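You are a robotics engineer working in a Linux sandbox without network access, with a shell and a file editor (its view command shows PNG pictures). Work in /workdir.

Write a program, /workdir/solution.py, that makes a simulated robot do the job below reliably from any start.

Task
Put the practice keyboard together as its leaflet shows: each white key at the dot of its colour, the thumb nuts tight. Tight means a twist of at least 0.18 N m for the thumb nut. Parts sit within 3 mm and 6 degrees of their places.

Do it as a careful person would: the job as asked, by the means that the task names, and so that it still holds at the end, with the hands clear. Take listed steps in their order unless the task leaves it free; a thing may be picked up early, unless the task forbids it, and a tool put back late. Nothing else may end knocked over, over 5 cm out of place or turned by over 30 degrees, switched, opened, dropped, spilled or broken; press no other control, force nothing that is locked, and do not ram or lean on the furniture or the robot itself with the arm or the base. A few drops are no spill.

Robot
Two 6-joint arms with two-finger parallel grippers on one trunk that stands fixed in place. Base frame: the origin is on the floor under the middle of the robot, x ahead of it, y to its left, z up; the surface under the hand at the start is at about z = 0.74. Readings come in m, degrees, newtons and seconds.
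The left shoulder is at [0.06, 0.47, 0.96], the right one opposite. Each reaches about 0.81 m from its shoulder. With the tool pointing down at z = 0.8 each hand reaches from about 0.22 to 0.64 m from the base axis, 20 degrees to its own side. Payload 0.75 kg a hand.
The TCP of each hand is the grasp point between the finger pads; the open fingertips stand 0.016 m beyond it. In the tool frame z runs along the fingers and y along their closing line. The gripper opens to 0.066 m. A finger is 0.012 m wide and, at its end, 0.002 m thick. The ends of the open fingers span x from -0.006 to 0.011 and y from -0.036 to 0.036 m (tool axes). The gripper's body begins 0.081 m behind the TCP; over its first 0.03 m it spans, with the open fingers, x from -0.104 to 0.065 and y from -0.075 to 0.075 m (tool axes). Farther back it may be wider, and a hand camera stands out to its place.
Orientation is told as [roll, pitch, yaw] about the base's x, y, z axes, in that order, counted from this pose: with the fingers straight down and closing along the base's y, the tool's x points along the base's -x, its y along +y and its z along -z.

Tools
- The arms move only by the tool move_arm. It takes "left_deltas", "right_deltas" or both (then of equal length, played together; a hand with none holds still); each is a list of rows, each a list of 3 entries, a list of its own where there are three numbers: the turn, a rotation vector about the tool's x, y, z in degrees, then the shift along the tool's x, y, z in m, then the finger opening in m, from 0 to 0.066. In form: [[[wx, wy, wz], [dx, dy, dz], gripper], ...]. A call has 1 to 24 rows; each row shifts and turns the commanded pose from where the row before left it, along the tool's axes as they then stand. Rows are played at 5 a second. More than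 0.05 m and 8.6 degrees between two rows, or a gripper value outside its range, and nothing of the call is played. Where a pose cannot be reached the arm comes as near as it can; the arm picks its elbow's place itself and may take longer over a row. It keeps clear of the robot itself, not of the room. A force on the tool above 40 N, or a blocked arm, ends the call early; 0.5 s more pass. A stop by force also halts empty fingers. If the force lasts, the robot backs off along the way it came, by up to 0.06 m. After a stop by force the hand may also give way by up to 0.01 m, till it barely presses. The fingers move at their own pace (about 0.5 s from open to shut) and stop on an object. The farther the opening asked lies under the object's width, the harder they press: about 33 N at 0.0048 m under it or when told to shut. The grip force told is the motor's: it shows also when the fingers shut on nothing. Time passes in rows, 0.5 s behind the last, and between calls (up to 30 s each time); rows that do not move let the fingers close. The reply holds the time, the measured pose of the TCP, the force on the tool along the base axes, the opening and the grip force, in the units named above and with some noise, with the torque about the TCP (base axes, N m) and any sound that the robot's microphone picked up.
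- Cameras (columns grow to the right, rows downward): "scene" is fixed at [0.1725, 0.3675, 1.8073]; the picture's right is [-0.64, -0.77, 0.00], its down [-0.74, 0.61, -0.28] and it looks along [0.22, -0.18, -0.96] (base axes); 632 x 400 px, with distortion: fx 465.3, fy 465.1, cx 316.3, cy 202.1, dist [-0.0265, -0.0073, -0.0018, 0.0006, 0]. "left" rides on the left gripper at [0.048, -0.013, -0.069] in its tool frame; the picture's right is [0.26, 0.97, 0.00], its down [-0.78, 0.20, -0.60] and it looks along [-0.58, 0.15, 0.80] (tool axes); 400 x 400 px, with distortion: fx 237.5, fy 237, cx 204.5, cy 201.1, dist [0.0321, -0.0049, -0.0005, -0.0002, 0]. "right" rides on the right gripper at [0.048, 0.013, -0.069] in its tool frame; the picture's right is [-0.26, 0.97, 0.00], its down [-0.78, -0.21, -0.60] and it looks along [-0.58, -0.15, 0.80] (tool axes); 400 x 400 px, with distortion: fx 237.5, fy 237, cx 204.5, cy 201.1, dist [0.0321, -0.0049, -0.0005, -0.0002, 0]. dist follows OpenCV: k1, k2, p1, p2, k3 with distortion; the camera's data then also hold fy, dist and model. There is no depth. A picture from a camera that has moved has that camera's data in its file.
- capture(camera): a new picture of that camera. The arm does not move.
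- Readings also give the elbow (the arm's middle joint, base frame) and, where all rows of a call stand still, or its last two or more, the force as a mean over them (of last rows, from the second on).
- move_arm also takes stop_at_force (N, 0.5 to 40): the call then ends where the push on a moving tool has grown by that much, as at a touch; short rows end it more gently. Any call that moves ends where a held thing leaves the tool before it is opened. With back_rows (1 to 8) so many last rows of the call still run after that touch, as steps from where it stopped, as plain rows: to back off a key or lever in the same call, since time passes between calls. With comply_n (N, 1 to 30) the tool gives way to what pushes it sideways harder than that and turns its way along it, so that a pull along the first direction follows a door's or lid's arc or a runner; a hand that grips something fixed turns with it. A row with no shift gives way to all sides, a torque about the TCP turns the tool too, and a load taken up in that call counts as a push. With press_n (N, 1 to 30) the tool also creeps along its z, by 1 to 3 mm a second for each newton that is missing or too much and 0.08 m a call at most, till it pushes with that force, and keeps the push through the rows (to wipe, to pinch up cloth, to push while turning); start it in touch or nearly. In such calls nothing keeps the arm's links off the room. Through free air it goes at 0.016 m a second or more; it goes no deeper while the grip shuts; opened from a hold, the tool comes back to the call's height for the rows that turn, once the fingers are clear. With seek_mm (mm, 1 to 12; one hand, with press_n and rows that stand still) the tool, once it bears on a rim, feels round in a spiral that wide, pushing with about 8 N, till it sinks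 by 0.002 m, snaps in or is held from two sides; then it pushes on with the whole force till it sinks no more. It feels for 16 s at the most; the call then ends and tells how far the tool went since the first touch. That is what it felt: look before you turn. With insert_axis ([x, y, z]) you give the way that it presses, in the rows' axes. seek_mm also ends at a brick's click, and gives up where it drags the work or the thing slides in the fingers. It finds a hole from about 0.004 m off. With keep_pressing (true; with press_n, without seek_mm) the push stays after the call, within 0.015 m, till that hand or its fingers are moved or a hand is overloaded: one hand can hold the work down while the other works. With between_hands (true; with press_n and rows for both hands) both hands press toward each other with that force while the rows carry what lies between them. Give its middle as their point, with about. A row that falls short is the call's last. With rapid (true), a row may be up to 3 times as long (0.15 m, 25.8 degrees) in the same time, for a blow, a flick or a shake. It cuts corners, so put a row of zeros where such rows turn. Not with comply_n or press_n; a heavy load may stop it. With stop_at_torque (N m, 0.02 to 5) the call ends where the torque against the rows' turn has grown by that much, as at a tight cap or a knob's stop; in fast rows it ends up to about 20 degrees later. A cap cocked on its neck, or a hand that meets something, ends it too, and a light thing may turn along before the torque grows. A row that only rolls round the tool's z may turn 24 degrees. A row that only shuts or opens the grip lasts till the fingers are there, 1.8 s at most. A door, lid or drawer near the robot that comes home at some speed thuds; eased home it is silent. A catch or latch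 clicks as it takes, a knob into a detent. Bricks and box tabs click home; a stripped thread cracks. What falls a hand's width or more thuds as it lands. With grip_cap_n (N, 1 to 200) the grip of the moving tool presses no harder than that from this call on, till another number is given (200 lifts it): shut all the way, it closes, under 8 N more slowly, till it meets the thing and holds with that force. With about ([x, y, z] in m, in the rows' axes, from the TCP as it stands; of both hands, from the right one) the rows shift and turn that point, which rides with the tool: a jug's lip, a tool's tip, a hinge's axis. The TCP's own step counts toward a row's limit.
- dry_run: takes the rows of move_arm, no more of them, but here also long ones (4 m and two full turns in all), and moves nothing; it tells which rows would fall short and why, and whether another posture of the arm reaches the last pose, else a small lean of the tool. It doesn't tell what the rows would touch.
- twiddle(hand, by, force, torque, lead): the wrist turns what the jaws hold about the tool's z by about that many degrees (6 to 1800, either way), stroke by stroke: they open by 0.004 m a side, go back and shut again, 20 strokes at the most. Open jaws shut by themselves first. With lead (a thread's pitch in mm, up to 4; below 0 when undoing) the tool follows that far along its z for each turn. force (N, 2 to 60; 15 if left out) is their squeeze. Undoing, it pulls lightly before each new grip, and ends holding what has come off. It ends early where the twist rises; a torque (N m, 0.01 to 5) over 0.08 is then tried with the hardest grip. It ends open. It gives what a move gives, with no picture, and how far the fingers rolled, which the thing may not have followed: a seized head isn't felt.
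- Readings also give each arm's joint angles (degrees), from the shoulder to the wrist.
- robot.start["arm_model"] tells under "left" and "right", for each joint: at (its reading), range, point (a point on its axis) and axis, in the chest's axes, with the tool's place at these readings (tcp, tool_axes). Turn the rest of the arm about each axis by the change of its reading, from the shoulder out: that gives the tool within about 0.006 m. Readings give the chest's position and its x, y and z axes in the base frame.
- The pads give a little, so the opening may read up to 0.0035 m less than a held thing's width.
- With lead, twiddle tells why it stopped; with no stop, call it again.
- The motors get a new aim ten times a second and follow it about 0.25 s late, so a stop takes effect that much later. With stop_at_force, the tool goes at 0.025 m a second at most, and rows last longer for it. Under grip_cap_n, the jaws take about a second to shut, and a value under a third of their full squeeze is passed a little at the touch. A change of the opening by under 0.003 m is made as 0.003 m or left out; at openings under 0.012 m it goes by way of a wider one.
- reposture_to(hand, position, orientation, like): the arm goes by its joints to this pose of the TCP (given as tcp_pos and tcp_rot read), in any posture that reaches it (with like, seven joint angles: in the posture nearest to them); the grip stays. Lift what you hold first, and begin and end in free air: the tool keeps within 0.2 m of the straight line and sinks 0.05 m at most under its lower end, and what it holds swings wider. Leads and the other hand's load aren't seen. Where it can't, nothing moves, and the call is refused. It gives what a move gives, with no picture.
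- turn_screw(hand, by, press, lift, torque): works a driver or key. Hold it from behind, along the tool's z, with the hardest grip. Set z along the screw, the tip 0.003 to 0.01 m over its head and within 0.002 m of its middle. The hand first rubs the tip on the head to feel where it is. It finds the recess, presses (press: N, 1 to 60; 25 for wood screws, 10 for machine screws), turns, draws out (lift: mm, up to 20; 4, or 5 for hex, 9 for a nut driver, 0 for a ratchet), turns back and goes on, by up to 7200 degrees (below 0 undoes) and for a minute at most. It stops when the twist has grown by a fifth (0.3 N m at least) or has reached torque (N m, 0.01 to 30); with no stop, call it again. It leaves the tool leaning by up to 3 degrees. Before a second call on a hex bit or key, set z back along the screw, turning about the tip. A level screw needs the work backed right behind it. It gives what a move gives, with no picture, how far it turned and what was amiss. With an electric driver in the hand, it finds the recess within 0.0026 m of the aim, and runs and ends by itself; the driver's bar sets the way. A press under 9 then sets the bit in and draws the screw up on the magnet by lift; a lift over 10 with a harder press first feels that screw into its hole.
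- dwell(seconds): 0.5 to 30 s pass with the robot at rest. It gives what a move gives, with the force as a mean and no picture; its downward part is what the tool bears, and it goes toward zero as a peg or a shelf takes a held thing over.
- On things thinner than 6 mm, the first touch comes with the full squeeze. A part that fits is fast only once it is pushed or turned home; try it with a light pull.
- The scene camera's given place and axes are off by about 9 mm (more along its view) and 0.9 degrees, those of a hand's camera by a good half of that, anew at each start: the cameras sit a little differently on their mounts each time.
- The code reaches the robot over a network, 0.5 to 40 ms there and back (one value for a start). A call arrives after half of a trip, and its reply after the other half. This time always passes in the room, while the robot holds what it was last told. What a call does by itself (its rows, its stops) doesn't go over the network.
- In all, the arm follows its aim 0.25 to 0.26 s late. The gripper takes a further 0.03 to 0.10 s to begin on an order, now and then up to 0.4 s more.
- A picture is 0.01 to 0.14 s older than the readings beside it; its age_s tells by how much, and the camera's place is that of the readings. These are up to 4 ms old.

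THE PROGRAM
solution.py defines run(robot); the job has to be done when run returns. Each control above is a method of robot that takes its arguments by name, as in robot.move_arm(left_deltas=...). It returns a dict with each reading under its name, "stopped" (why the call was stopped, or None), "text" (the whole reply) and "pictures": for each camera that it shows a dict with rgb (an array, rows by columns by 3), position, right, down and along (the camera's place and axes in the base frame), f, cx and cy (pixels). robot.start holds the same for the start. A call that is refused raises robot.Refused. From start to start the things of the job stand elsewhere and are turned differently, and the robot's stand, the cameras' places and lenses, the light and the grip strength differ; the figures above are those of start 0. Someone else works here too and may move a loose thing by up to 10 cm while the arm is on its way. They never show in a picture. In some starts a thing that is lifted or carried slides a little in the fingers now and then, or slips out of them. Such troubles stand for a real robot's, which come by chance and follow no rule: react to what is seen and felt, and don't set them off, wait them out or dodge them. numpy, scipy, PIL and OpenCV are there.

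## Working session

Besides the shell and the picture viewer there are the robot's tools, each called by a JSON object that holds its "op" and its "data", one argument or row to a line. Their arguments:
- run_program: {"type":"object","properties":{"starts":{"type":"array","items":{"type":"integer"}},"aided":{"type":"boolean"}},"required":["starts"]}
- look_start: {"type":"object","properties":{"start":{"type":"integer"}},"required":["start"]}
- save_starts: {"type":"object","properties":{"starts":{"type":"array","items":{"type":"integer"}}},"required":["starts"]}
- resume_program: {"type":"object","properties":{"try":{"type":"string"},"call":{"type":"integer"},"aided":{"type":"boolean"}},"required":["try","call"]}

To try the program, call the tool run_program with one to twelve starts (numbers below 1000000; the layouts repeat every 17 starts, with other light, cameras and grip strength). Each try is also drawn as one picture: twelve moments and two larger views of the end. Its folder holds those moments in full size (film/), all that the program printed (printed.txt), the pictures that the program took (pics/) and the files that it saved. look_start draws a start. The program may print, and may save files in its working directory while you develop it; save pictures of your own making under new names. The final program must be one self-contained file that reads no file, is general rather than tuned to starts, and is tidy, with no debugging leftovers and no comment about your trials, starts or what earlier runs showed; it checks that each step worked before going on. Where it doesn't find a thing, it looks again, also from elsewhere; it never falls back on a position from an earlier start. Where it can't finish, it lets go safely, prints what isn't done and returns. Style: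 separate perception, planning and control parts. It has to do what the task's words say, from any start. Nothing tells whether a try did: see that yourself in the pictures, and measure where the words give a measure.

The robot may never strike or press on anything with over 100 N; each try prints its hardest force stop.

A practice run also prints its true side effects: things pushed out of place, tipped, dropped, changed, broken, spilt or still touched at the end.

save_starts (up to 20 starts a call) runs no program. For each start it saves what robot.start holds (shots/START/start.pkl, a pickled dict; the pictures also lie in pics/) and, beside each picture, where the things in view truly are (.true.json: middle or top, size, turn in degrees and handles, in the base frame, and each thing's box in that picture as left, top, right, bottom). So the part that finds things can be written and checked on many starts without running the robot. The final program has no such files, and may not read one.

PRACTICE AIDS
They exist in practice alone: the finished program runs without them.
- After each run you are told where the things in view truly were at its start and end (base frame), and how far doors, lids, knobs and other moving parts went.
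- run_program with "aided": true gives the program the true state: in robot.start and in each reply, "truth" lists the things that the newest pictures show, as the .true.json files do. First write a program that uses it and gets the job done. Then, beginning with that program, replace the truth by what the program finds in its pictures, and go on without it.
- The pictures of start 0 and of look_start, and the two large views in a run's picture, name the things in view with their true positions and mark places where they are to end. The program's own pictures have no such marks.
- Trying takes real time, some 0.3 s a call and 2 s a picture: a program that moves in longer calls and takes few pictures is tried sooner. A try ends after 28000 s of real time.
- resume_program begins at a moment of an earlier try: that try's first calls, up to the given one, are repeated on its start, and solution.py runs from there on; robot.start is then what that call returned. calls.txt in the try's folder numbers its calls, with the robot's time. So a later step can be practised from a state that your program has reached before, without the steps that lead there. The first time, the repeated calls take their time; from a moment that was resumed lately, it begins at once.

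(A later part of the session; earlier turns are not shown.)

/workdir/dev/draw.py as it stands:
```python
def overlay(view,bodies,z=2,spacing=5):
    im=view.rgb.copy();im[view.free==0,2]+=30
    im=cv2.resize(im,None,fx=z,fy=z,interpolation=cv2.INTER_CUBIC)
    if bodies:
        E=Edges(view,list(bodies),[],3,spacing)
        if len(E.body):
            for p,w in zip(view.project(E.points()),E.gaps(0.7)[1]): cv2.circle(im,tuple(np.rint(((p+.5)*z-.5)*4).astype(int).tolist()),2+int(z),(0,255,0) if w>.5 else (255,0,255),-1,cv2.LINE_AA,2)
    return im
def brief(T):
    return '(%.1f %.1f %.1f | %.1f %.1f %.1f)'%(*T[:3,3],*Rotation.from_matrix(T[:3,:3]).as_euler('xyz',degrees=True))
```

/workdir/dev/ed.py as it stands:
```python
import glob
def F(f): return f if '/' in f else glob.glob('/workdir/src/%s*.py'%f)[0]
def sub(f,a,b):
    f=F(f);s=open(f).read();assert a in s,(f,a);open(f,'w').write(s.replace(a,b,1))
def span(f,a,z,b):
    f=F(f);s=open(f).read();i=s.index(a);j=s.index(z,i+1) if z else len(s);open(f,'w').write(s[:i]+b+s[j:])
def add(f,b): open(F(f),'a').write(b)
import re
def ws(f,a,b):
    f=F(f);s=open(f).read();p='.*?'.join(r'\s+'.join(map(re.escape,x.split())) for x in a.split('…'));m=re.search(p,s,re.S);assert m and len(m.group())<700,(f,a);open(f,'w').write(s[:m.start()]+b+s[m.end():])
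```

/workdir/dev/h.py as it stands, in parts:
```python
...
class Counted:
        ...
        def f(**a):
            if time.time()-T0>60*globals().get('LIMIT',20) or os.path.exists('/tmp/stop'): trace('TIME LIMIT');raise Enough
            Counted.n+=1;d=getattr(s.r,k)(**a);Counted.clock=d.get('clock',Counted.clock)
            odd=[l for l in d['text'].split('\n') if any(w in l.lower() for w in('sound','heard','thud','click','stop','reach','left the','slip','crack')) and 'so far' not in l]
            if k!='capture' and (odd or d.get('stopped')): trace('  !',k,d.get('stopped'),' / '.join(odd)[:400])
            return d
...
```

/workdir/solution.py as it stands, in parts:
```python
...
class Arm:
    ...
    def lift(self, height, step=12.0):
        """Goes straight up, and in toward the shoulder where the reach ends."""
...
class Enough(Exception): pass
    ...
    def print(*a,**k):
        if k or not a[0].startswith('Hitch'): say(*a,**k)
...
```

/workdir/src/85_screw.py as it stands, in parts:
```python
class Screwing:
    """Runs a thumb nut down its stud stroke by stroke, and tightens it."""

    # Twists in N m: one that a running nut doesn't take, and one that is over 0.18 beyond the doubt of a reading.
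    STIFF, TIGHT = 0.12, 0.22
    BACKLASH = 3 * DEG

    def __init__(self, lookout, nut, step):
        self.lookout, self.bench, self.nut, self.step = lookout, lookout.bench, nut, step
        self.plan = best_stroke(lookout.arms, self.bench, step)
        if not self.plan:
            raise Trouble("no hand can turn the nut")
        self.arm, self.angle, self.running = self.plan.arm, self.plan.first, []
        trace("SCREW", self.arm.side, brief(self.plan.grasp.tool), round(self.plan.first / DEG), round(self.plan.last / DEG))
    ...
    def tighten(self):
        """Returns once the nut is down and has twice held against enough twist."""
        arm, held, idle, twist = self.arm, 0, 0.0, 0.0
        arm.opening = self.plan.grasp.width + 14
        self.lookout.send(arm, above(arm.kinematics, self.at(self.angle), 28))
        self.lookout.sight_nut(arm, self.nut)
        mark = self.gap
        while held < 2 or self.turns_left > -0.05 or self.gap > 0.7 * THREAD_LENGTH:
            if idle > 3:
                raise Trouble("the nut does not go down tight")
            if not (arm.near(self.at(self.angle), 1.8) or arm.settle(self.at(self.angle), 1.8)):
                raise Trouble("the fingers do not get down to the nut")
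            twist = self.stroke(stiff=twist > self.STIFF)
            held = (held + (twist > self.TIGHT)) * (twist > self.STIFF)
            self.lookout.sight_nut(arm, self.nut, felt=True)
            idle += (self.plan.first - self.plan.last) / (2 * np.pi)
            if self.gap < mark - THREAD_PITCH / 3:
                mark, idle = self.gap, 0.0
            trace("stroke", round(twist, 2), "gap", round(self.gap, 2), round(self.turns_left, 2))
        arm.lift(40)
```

```bash
cd /workdir; grep -E " stroke |HITCH" runs/039_start410/trace.txt | awk '/stroke/{printf "%s@%s(%s) ",$4,$6,$7} /HITCH/{print}'; echo; grep -E " turn | stroke " runs/039_start410/trace.txt | tail -48 | cut -c1-70
```

```text
0.0@7.54(5.91) 0.0@8.15(5.81) 0.0@8.13(5.72) 0.0@7.64(5.62) 0.0@8.37(5.53) 0.0@8.48(5.43) 0.0@7.08(5.34) 1087 1922s HITCH tighten the fingers do not get down to the nut
0.0@6.59(5.21) 0.0@6.39(5.09) 0.0@6.31(4.96) 0.0@6.15(4.84) 0.0@6.07(4.71) 0.0@5.86(4.59) 0.0@5.78(4.46) 0.0@5.5(4.34) 0.0@5.5(4.21) 0.0@5.37(4.09) 0.0@5.21(3.96) 0.0@5.11(3.84) 0.0@4.94(3.71) 0.0@4.85(3.59) 0.0@4.65(3.46) 0.0@4.6(3.34) 0.0@4.44(3.21) 0.0@4.24(3.09) 0.0@4.17(2.96) 0.0@3.95(2.84) 0.0@3.74(2.71) 0.0@3.71(2.59) 0.0@3.51(2.46) 0.0@3.46(2.34) 0.0@3.32(2.21) 0.0@3.14(2.09) 0.0@3.16(1.96) 0.0@3.06(1.84) 0.0@2.83(1.71) 0.0@2.67(1.59) 0.0@2.56(1.46) 0.0@2.54(1.34) 0.0@2.33(1.21) 0.0@2.34(1.09) 0.05@2.1(0.96) 0.1@1.98(0.84) 0.02@1.95(0.71) 0.03@1.7(0.59) 0.05@1.53(0.46) 0.35@1.73(0.35) 0.45@1.41(0.22) 0.51@1.52(0.1) 0.45@1.59(-0.03) 0.41@1.5(-0.15) 
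1240 2354s   turn 37 -0.12 -0.14 24.9 [-0.1 -0.2  0.8]
1241 2356s   turn 37 0.1 0.08 24.9 [-0.2 -0.2  0.7]
1243 2358s stroke 0.1 gap 1.98 0.84
1244 2365s   turn 37 0.02 0.01 24.4 [ 0.2 -0.4 -0.1]
1245 2366s   turn 37 -0.09 -0.11 24.4 [ 0.1 -0.5 -0. ]
1247 2368s stroke 0.02 gap 1.95 0.71
1248 2375s   turn 37 -0.05 -0.06 24.6 [-0.4 -0.6 -0.6]
1249 2376s   turn 37 0.03 0.01 24.6 [-0.4 -0.6 -0.6]
1251 2379s stroke 0.03 gap 1.7 0.59
1252 2386s   turn 37 -0.02 -0.04 24.9 [ 0.1 -0.   0.2]
1253 2387s   turn 37 0.05 0.03 24.9 [ 0.2 -0.2  0.2]
1255 2390s stroke 0.05 gap 1.53 0.46
1256 2396s   turn 37 0.13 0.12 24.2 [-0.5 -0.4 -0.1]
1257 2397s   turn 4 0.27 0.26 24.2 [-0.4 -0.4 -0.2]
1258 2398s   turn 4 0.35 0.34 24.2 [-0.5 -0.4 -0.1]
1260 2401s stroke 0.35 gap 1.73 0.35
1261 2408s   turn 22 0.39 0.37 24.4 [ 0.8 -0.2  0.5]
1262 2409s   turn 4 0.45 0.44 24.4 [ 0.6 -0.3  0.5]
1263 2410s   turn 4 0.34 0.33 24.6 [ 0.4 -0.5  0.5]
1264 2411s   turn 4 0.27 0.26 24.9 [ 0.8 -0.3  0.6]
1265 2412s   turn 4 0.28 0.27 24.9 [ 0.4 -0.6  0.5]
1266 2413s   turn 4 0.17 0.16 24.6 [ 0.  -0.6  0.6]
1267 2414s   turn 4 0.11 0.09 24.4 [ 0.8 -0.4  0.5]
1269 2416s stroke 0.45 gap 1.41 0.22
1270 2423s   turn 22 0.3 0.29 24.4 [ 0.2 -0.3 -0.5]
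1271 2424s   turn 4 0.51 0.49 24.4 [-0.2 -0.7 -0.5]
1272 2424s   turn 4 0.33 0.32 24.6 [-0.6 -0.6 -0.7]
1273 2425s   turn 4 0.36 0.35 24.9 [-0.9 -0.8 -0.7]
1274 2426s   turn 4 0.3 0.29 24.9 [-0.9 -0.8 -0.6]
1275 2427s   turn 4 0.16 0.15 24.9 [-1.1 -0.7 -0.5]
1276 2428s   turn 4 0.15 0.13 24.4 [-1.5 -0.6 -0.4]
1278 2430s stroke 0.51 gap 1.52 0.1
1279 2437s   turn 22 0.22 0.21 24.4 [-1.  -0.6 -1. ]
1280 2438s   turn 4 0.39 0.38 24.4 [-1.2 -0.6 -0.8]
1281 2439s   turn 4 0.45 0.43 24.6 [-1.1 -0.5 -0.8]
1282 2440s   turn 4 0.36 0.35 24.9 [-1.2 -0.5 -0.7]
1283 2441s   turn 4 0.2 0.19 24.9 [-1.  -0.2 -0.8]
1284 2442s   turn 4 0.21 0.2 24.9 [-1.1 -0.3 -0.6]
1285 2443s   turn 4 0.18 0.16 24.6 [-0.7 -0.1 -0.6]
1287 2446s stroke 0.45 gap 1.59 -0.03
1288 2452s   turn 22 0.21 0.2 24.4 [-1.2 -0.8 -0.1]
1289 2453s   turn 4 0.34 0.33 24.4 [-0.3 -0.2 -0.4]
1290 2454s   turn 4 0.41 0.4 24.4 [-0.4 -0.4 -0.5]
1291 2455s   turn 4 0.35 0.34 24.9 [-0.6 -0.6 -0.4]
1292 2456s   turn 4 0.24 0.23 24.9 [-0.4 -0.5 -0.4]
1293 2457s   turn 4 0.24 0.23 24.9 [-0.1 -0.3 -0.4]
1294 2458s   turn 4 0.17 0.16 24.6 [-0.2 -0.4 -0.4]
1296 2461s stroke 0.41 gap 1.5 -0.15
```

```bash
cd /workdir && sed -i 's/BACKLASH = 3 \* DEG/BACKLASH = 2 * DEG/' src/85_screw.py; head -5 runs/037_start408/calls.txt; ls runs/037_start408/film runs/037_start408/pics | head -30; grep -n "rail" src/22_kit.py src/20_shapes.py src/45_find.py | head; grep -E "STEP (rail|nut)" runs/037_start408/trace.txt runs/037_start416/trace.txt | cut -c1-100; grep -E "^6[0-3]. .* v[0-9]+ " runs/037_start408/trace.txt | cut -c1-60 | head -30
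```

```text
1 3.6 s move_arm
2 6.5 s move_arm
3 6.6 s capture
4 8.7 s move_arm
5 8.8 s capture
runs/037_start408/film:
00_0s.png
01_38s.png
02_100s.png
03_185s.png
04_263s.png
05_375s.png
06_586s.png
07_808s.png
08_998s.png
09_1169s.png
10_1441s.png
11_1613s.png

runs/037_start408/pics:
000_left.json
000_left.png
000_right.json
000_right.png
000_scene.json
000_scene.png
004_left.json
004_left.png
006_left.json
006_left.png
008_left.json
008_left.png
011_left.json
011_left.png
013_left.json
src/22_kit.py:71:          "rail": bar_shape("red", 222, 23.8, RAIL_HEIGHT, ((13, 3.85), (209, 3.85))), "nut": nut_shape()}
src/22_kit.py:113:         + [Step("rail", shift(STUD_X, -111, RAIL_SEAT) @ turn_z(np.pi / 2), STUDS)]
src/45_find.py:19:    "rail": [[("red", (74, 148), (-8, 8)), ("red", (3, 74), (-8, 8)), ("red", (148, 219), (-8, 8)),
src/45_find.py:26:LIKELY = {"key": 0.47, "sharp": 0.5, "cheek": 0.6, "rail": 0.5, "nut": 0.57}
src/45_find.py:27:LIKELY_ASTRAY = {"key": 0.39, "sharp": 0.42, "cheek": 0.52, "rail": 0.42, "nut": 0.55}
src/45_find.py:276:    sides = {"nut": (2,), "cheek": (1,), "rail": (1,)}.get(sample.kind, (1, -1, 2))
src/45_find.py:308:    for kind in ("key", "sharp", "cheek", "rail", "nut"):
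runs/037_start408/trace.txt:563 956s STEP rail rail left False False 5.9 (153.8 0.0 19.0 | 180.0 -15
runs/037_start408/trace.txt:581 988s STEP rail rail left True False 2.7 (158.2 0.0 18.5 | 180.0 -24.
runs/037_start408/trace.txt:608 1024s STEP nut nut left True False 1.0 (-3.0 0.0 18.5 | 180.0 0.0 -0
runs/037_start408/trace.txt:744 1313s STEP nut nut left True False 3.6 (-8.3 0.0 14.0 | 180.0 -43.0 
runs/037_start416/trace.txt:538 887s STEP rail rail left True False 2.9 (48.9 0.0 20.9 | 180.0 35.0 
runs/037_start416/trace.txt:565 933s STEP nut nut right False False 3.2 (-3.0 0.0 18.5 | 180.0 0.0 -
runs/037_start416/trace.txt:592 983s STEP nut nut left True False 1.5 (-3.0 0.0 18.5 | 180.0 0.0 -0.
runs/037_start416/trace.txt:743 1289s STEP nut nut right True False 2.0 (-5.6 0.0 17.1 | 180.0 -18.0
608 1024s v226 seated
610 1028s v228 part nut 0.78
615 1034s v229 load
617 1036s v230 load
620 1046s v231 load
620 1046s v232 bed 0.81 all 0.82 956 load 0.74 [ 0.1 -0.2  0
622 1051s v233 load
622 1051s v234 bed 0.77 all 0.80 754 load 0.74 [ 0.3 -0.2  1
624 1055s v235 load
624 1055s v236 bed 0.70 all 0.78 684 load 0.76 [-0.2 -0.3  0
626 1056s v237 load
626 1056s v238 bed 0.72 all 0.79 666 load 0.77 [-0.3 -0.3  0
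633 1070s v239 nut 0.78 all 0.63 (50.5 98.1 75.9 | 0.0 -0.0 
```

```bash
cd /workdir && python3 - <<'E'
import cv2,glob,numpy as np
def pick(run,ns):
    fs=sorted(glob.glob('runs/%s/pics/*_[lr]*.png'%run));num=[int(f.split('/')[-1].split('_')[0]) for f in fs]
    return [cv2.imread(fs[int(np.argmin([abs(n-k) for k in num]))]) for n in ns]
a=pick('037_start408',[608,620,885]);b=pick('037_start416',[565,604,900])
im=np.vstack([np.hstack(a),np.hstack(b)]);cv2.imwrite('pics/rail_ways.png',cv2.resize(im,None,fx=1.3,fy=1.3,interpolation=cv2.INTER_CUBIC))
E
```

```text
(no output)
```

View /workdir/pics/rail_ways.png

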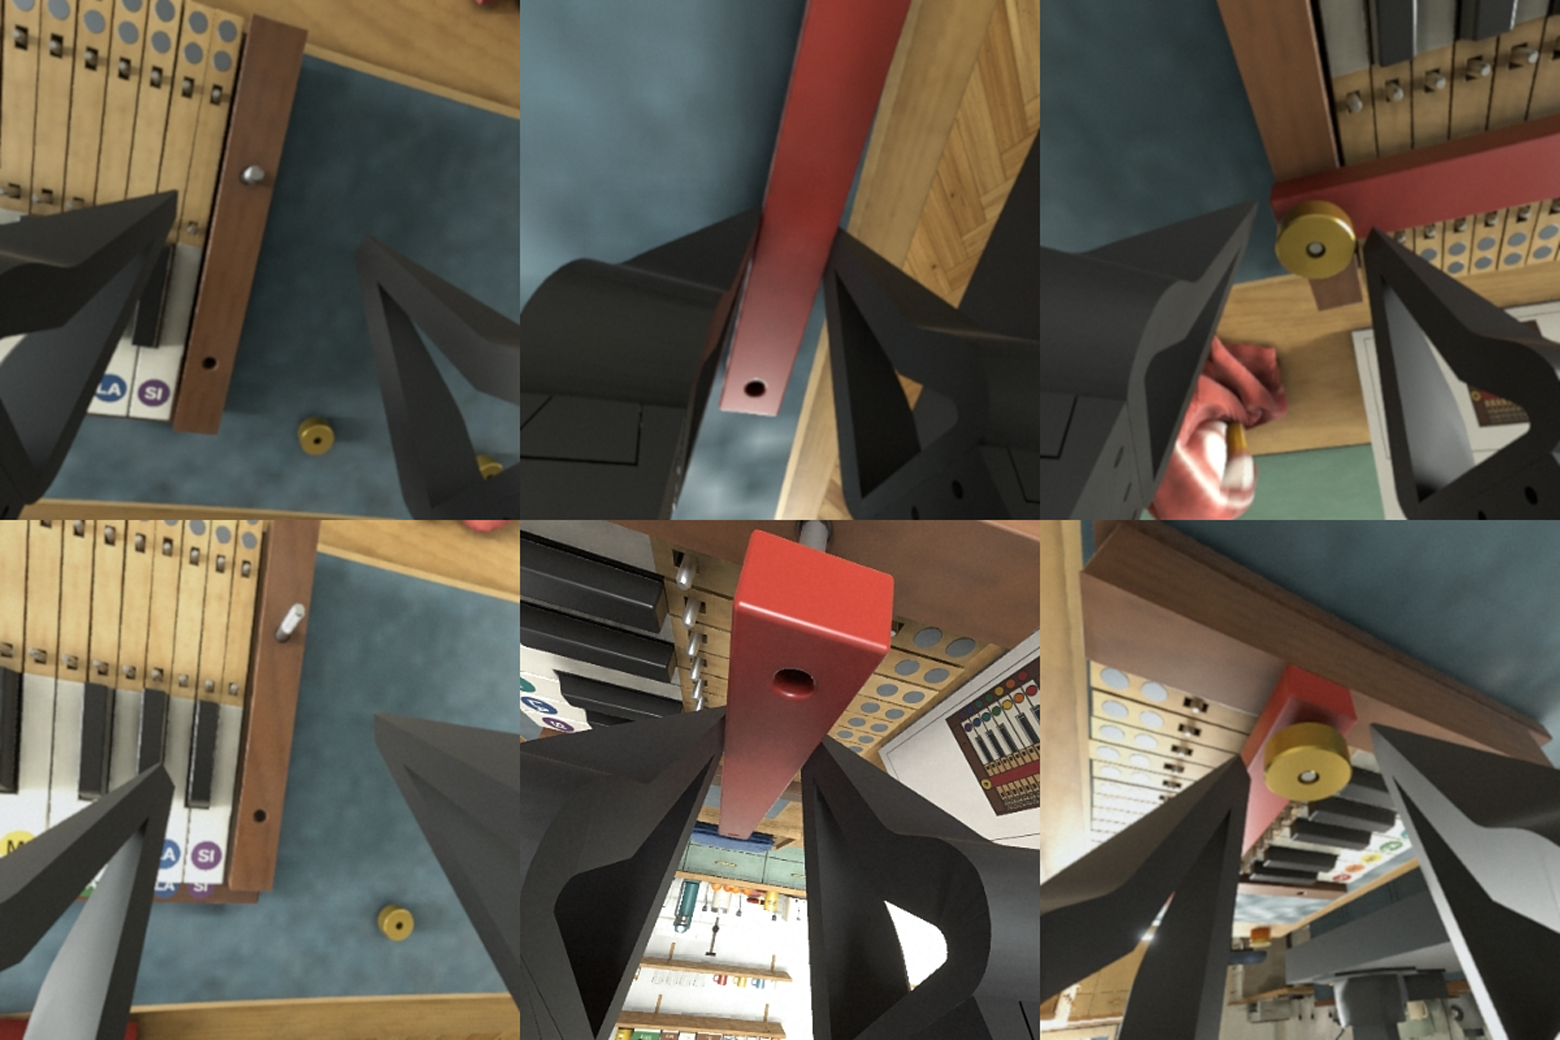

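```bash
cd /workdir && python3 - <<'E'
import sys;sys.path.insert(0,'dev')
from ed import *
sub('85','arm, held, idle, twist = self.arm, 0, 0.0, 0.0','arm, held, idle, twist = self.arm, [], 0.0, 0.0')
sub('85','while held < 2 or','while len(held) < 2 or')
sub('85','''            held = (held + (twist > self.TIGHT)) * (twist > self.STIFF)
''','''            if twist > self.TIGHT:
                held.append(twist)
            elif twist < self.STIFF:
                held = []
''')
sub('85','''        arm.lift(40)
''','''        print(f"A nut is down by {top - self.gap:.1f} mm, and holds against {max(held):.2f} N m.")
        arm.lift(40)
''')
sub('85','        mark = self.gap\n','        top = mark = self.gap\n')
E
sed -n '/def tighten/,$p' src/85_screw.py; python3 dev/final.py /workdir/solution.py; cp -r src old/src_ctx12b; cp solution.py old/clean_040.py; grep -cE "trace|pickle|open\(" solution.py; head -16 solution.py
```

```text
    def tighten(self):
        """Returns once the nut is down and has twice held against enough twist."""
        arm, held, idle, twist = self.arm, [], 0.0, 0.0
        arm.opening = self.plan.grasp.width + 14
        self.lookout.send(arm, above(arm.kinematics, self.at(self.angle), 28))
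        self.lookout.sight_nut(arm, self.nut)
        top = mark = self.gap
        while len(held) < 2 or self.turns_left > -0.05 or self.gap > 0.7 * THREAD_LENGTH:
            if idle > 3:
                raise Trouble("the nut does not go down tight")
            if not (arm.near(self.at(self.angle), 1.8) or arm.settle(self.at(self.angle), 1.8)):
                raise Trouble("the fingers do not get down to the nut")
            twist = self.stroke(stiff=twist > self.STIFF)
            if twist > self.TIGHT:
                held.append(twist)
            elif twist < self.STIFF:
                held = []
            self.lookout.sight_nut(arm, self.nut, felt=True)
            idle += (self.plan.first - self.plan.last) / (2 * np.pi)
            if self.gap < mark - THREAD_PITCH / 3:
                mark, idle = self.gap, 0.0
            trace("stroke", round(twist, 2), "gap", round(self.gap, 2), round(self.turns_left, 2))
        print(f"A nut is down by {top - self.gap:.1f} mm, and holds against {max(held):.2f} N m.")
        arm.lift(40)
2914 lines
0
"""Puts the practice keyboard together: white keys, sharps, cheek blocks, key stop rail and thumb nuts."""

import collections
import functools
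import itertools
import math

import cv2
import numpy as np
from scipy import ndimage
from scipy.linalg import block_diag
from scipy.spatial import KDTree
from scipy.spatial.transform import Rotation


# ======================================================================
```

```bash
cd /workdir && python3 - <<'E'
import sys;sys.path.insert(0,'dev')
from ed import *
sub('85','        top = mark = self.gap\n','        mark = self.gap\n')
sub('85','f"A nut is down by {top - self.gap:.1f} mm, and holds against {max(held):.2f} N m."','f"A nut holds against {max(held):.2f} N m, and is seen {abs(self.gap):.1f} mm from its place."')
E
python3 dev/final.py /workdir/solution.py; rm -rf old/src_ctx12b; cp -r src old/src_ctx12b; cp solution.py old/clean_040.py; python3 -c "import solution"
```

```text
2914 lines
```

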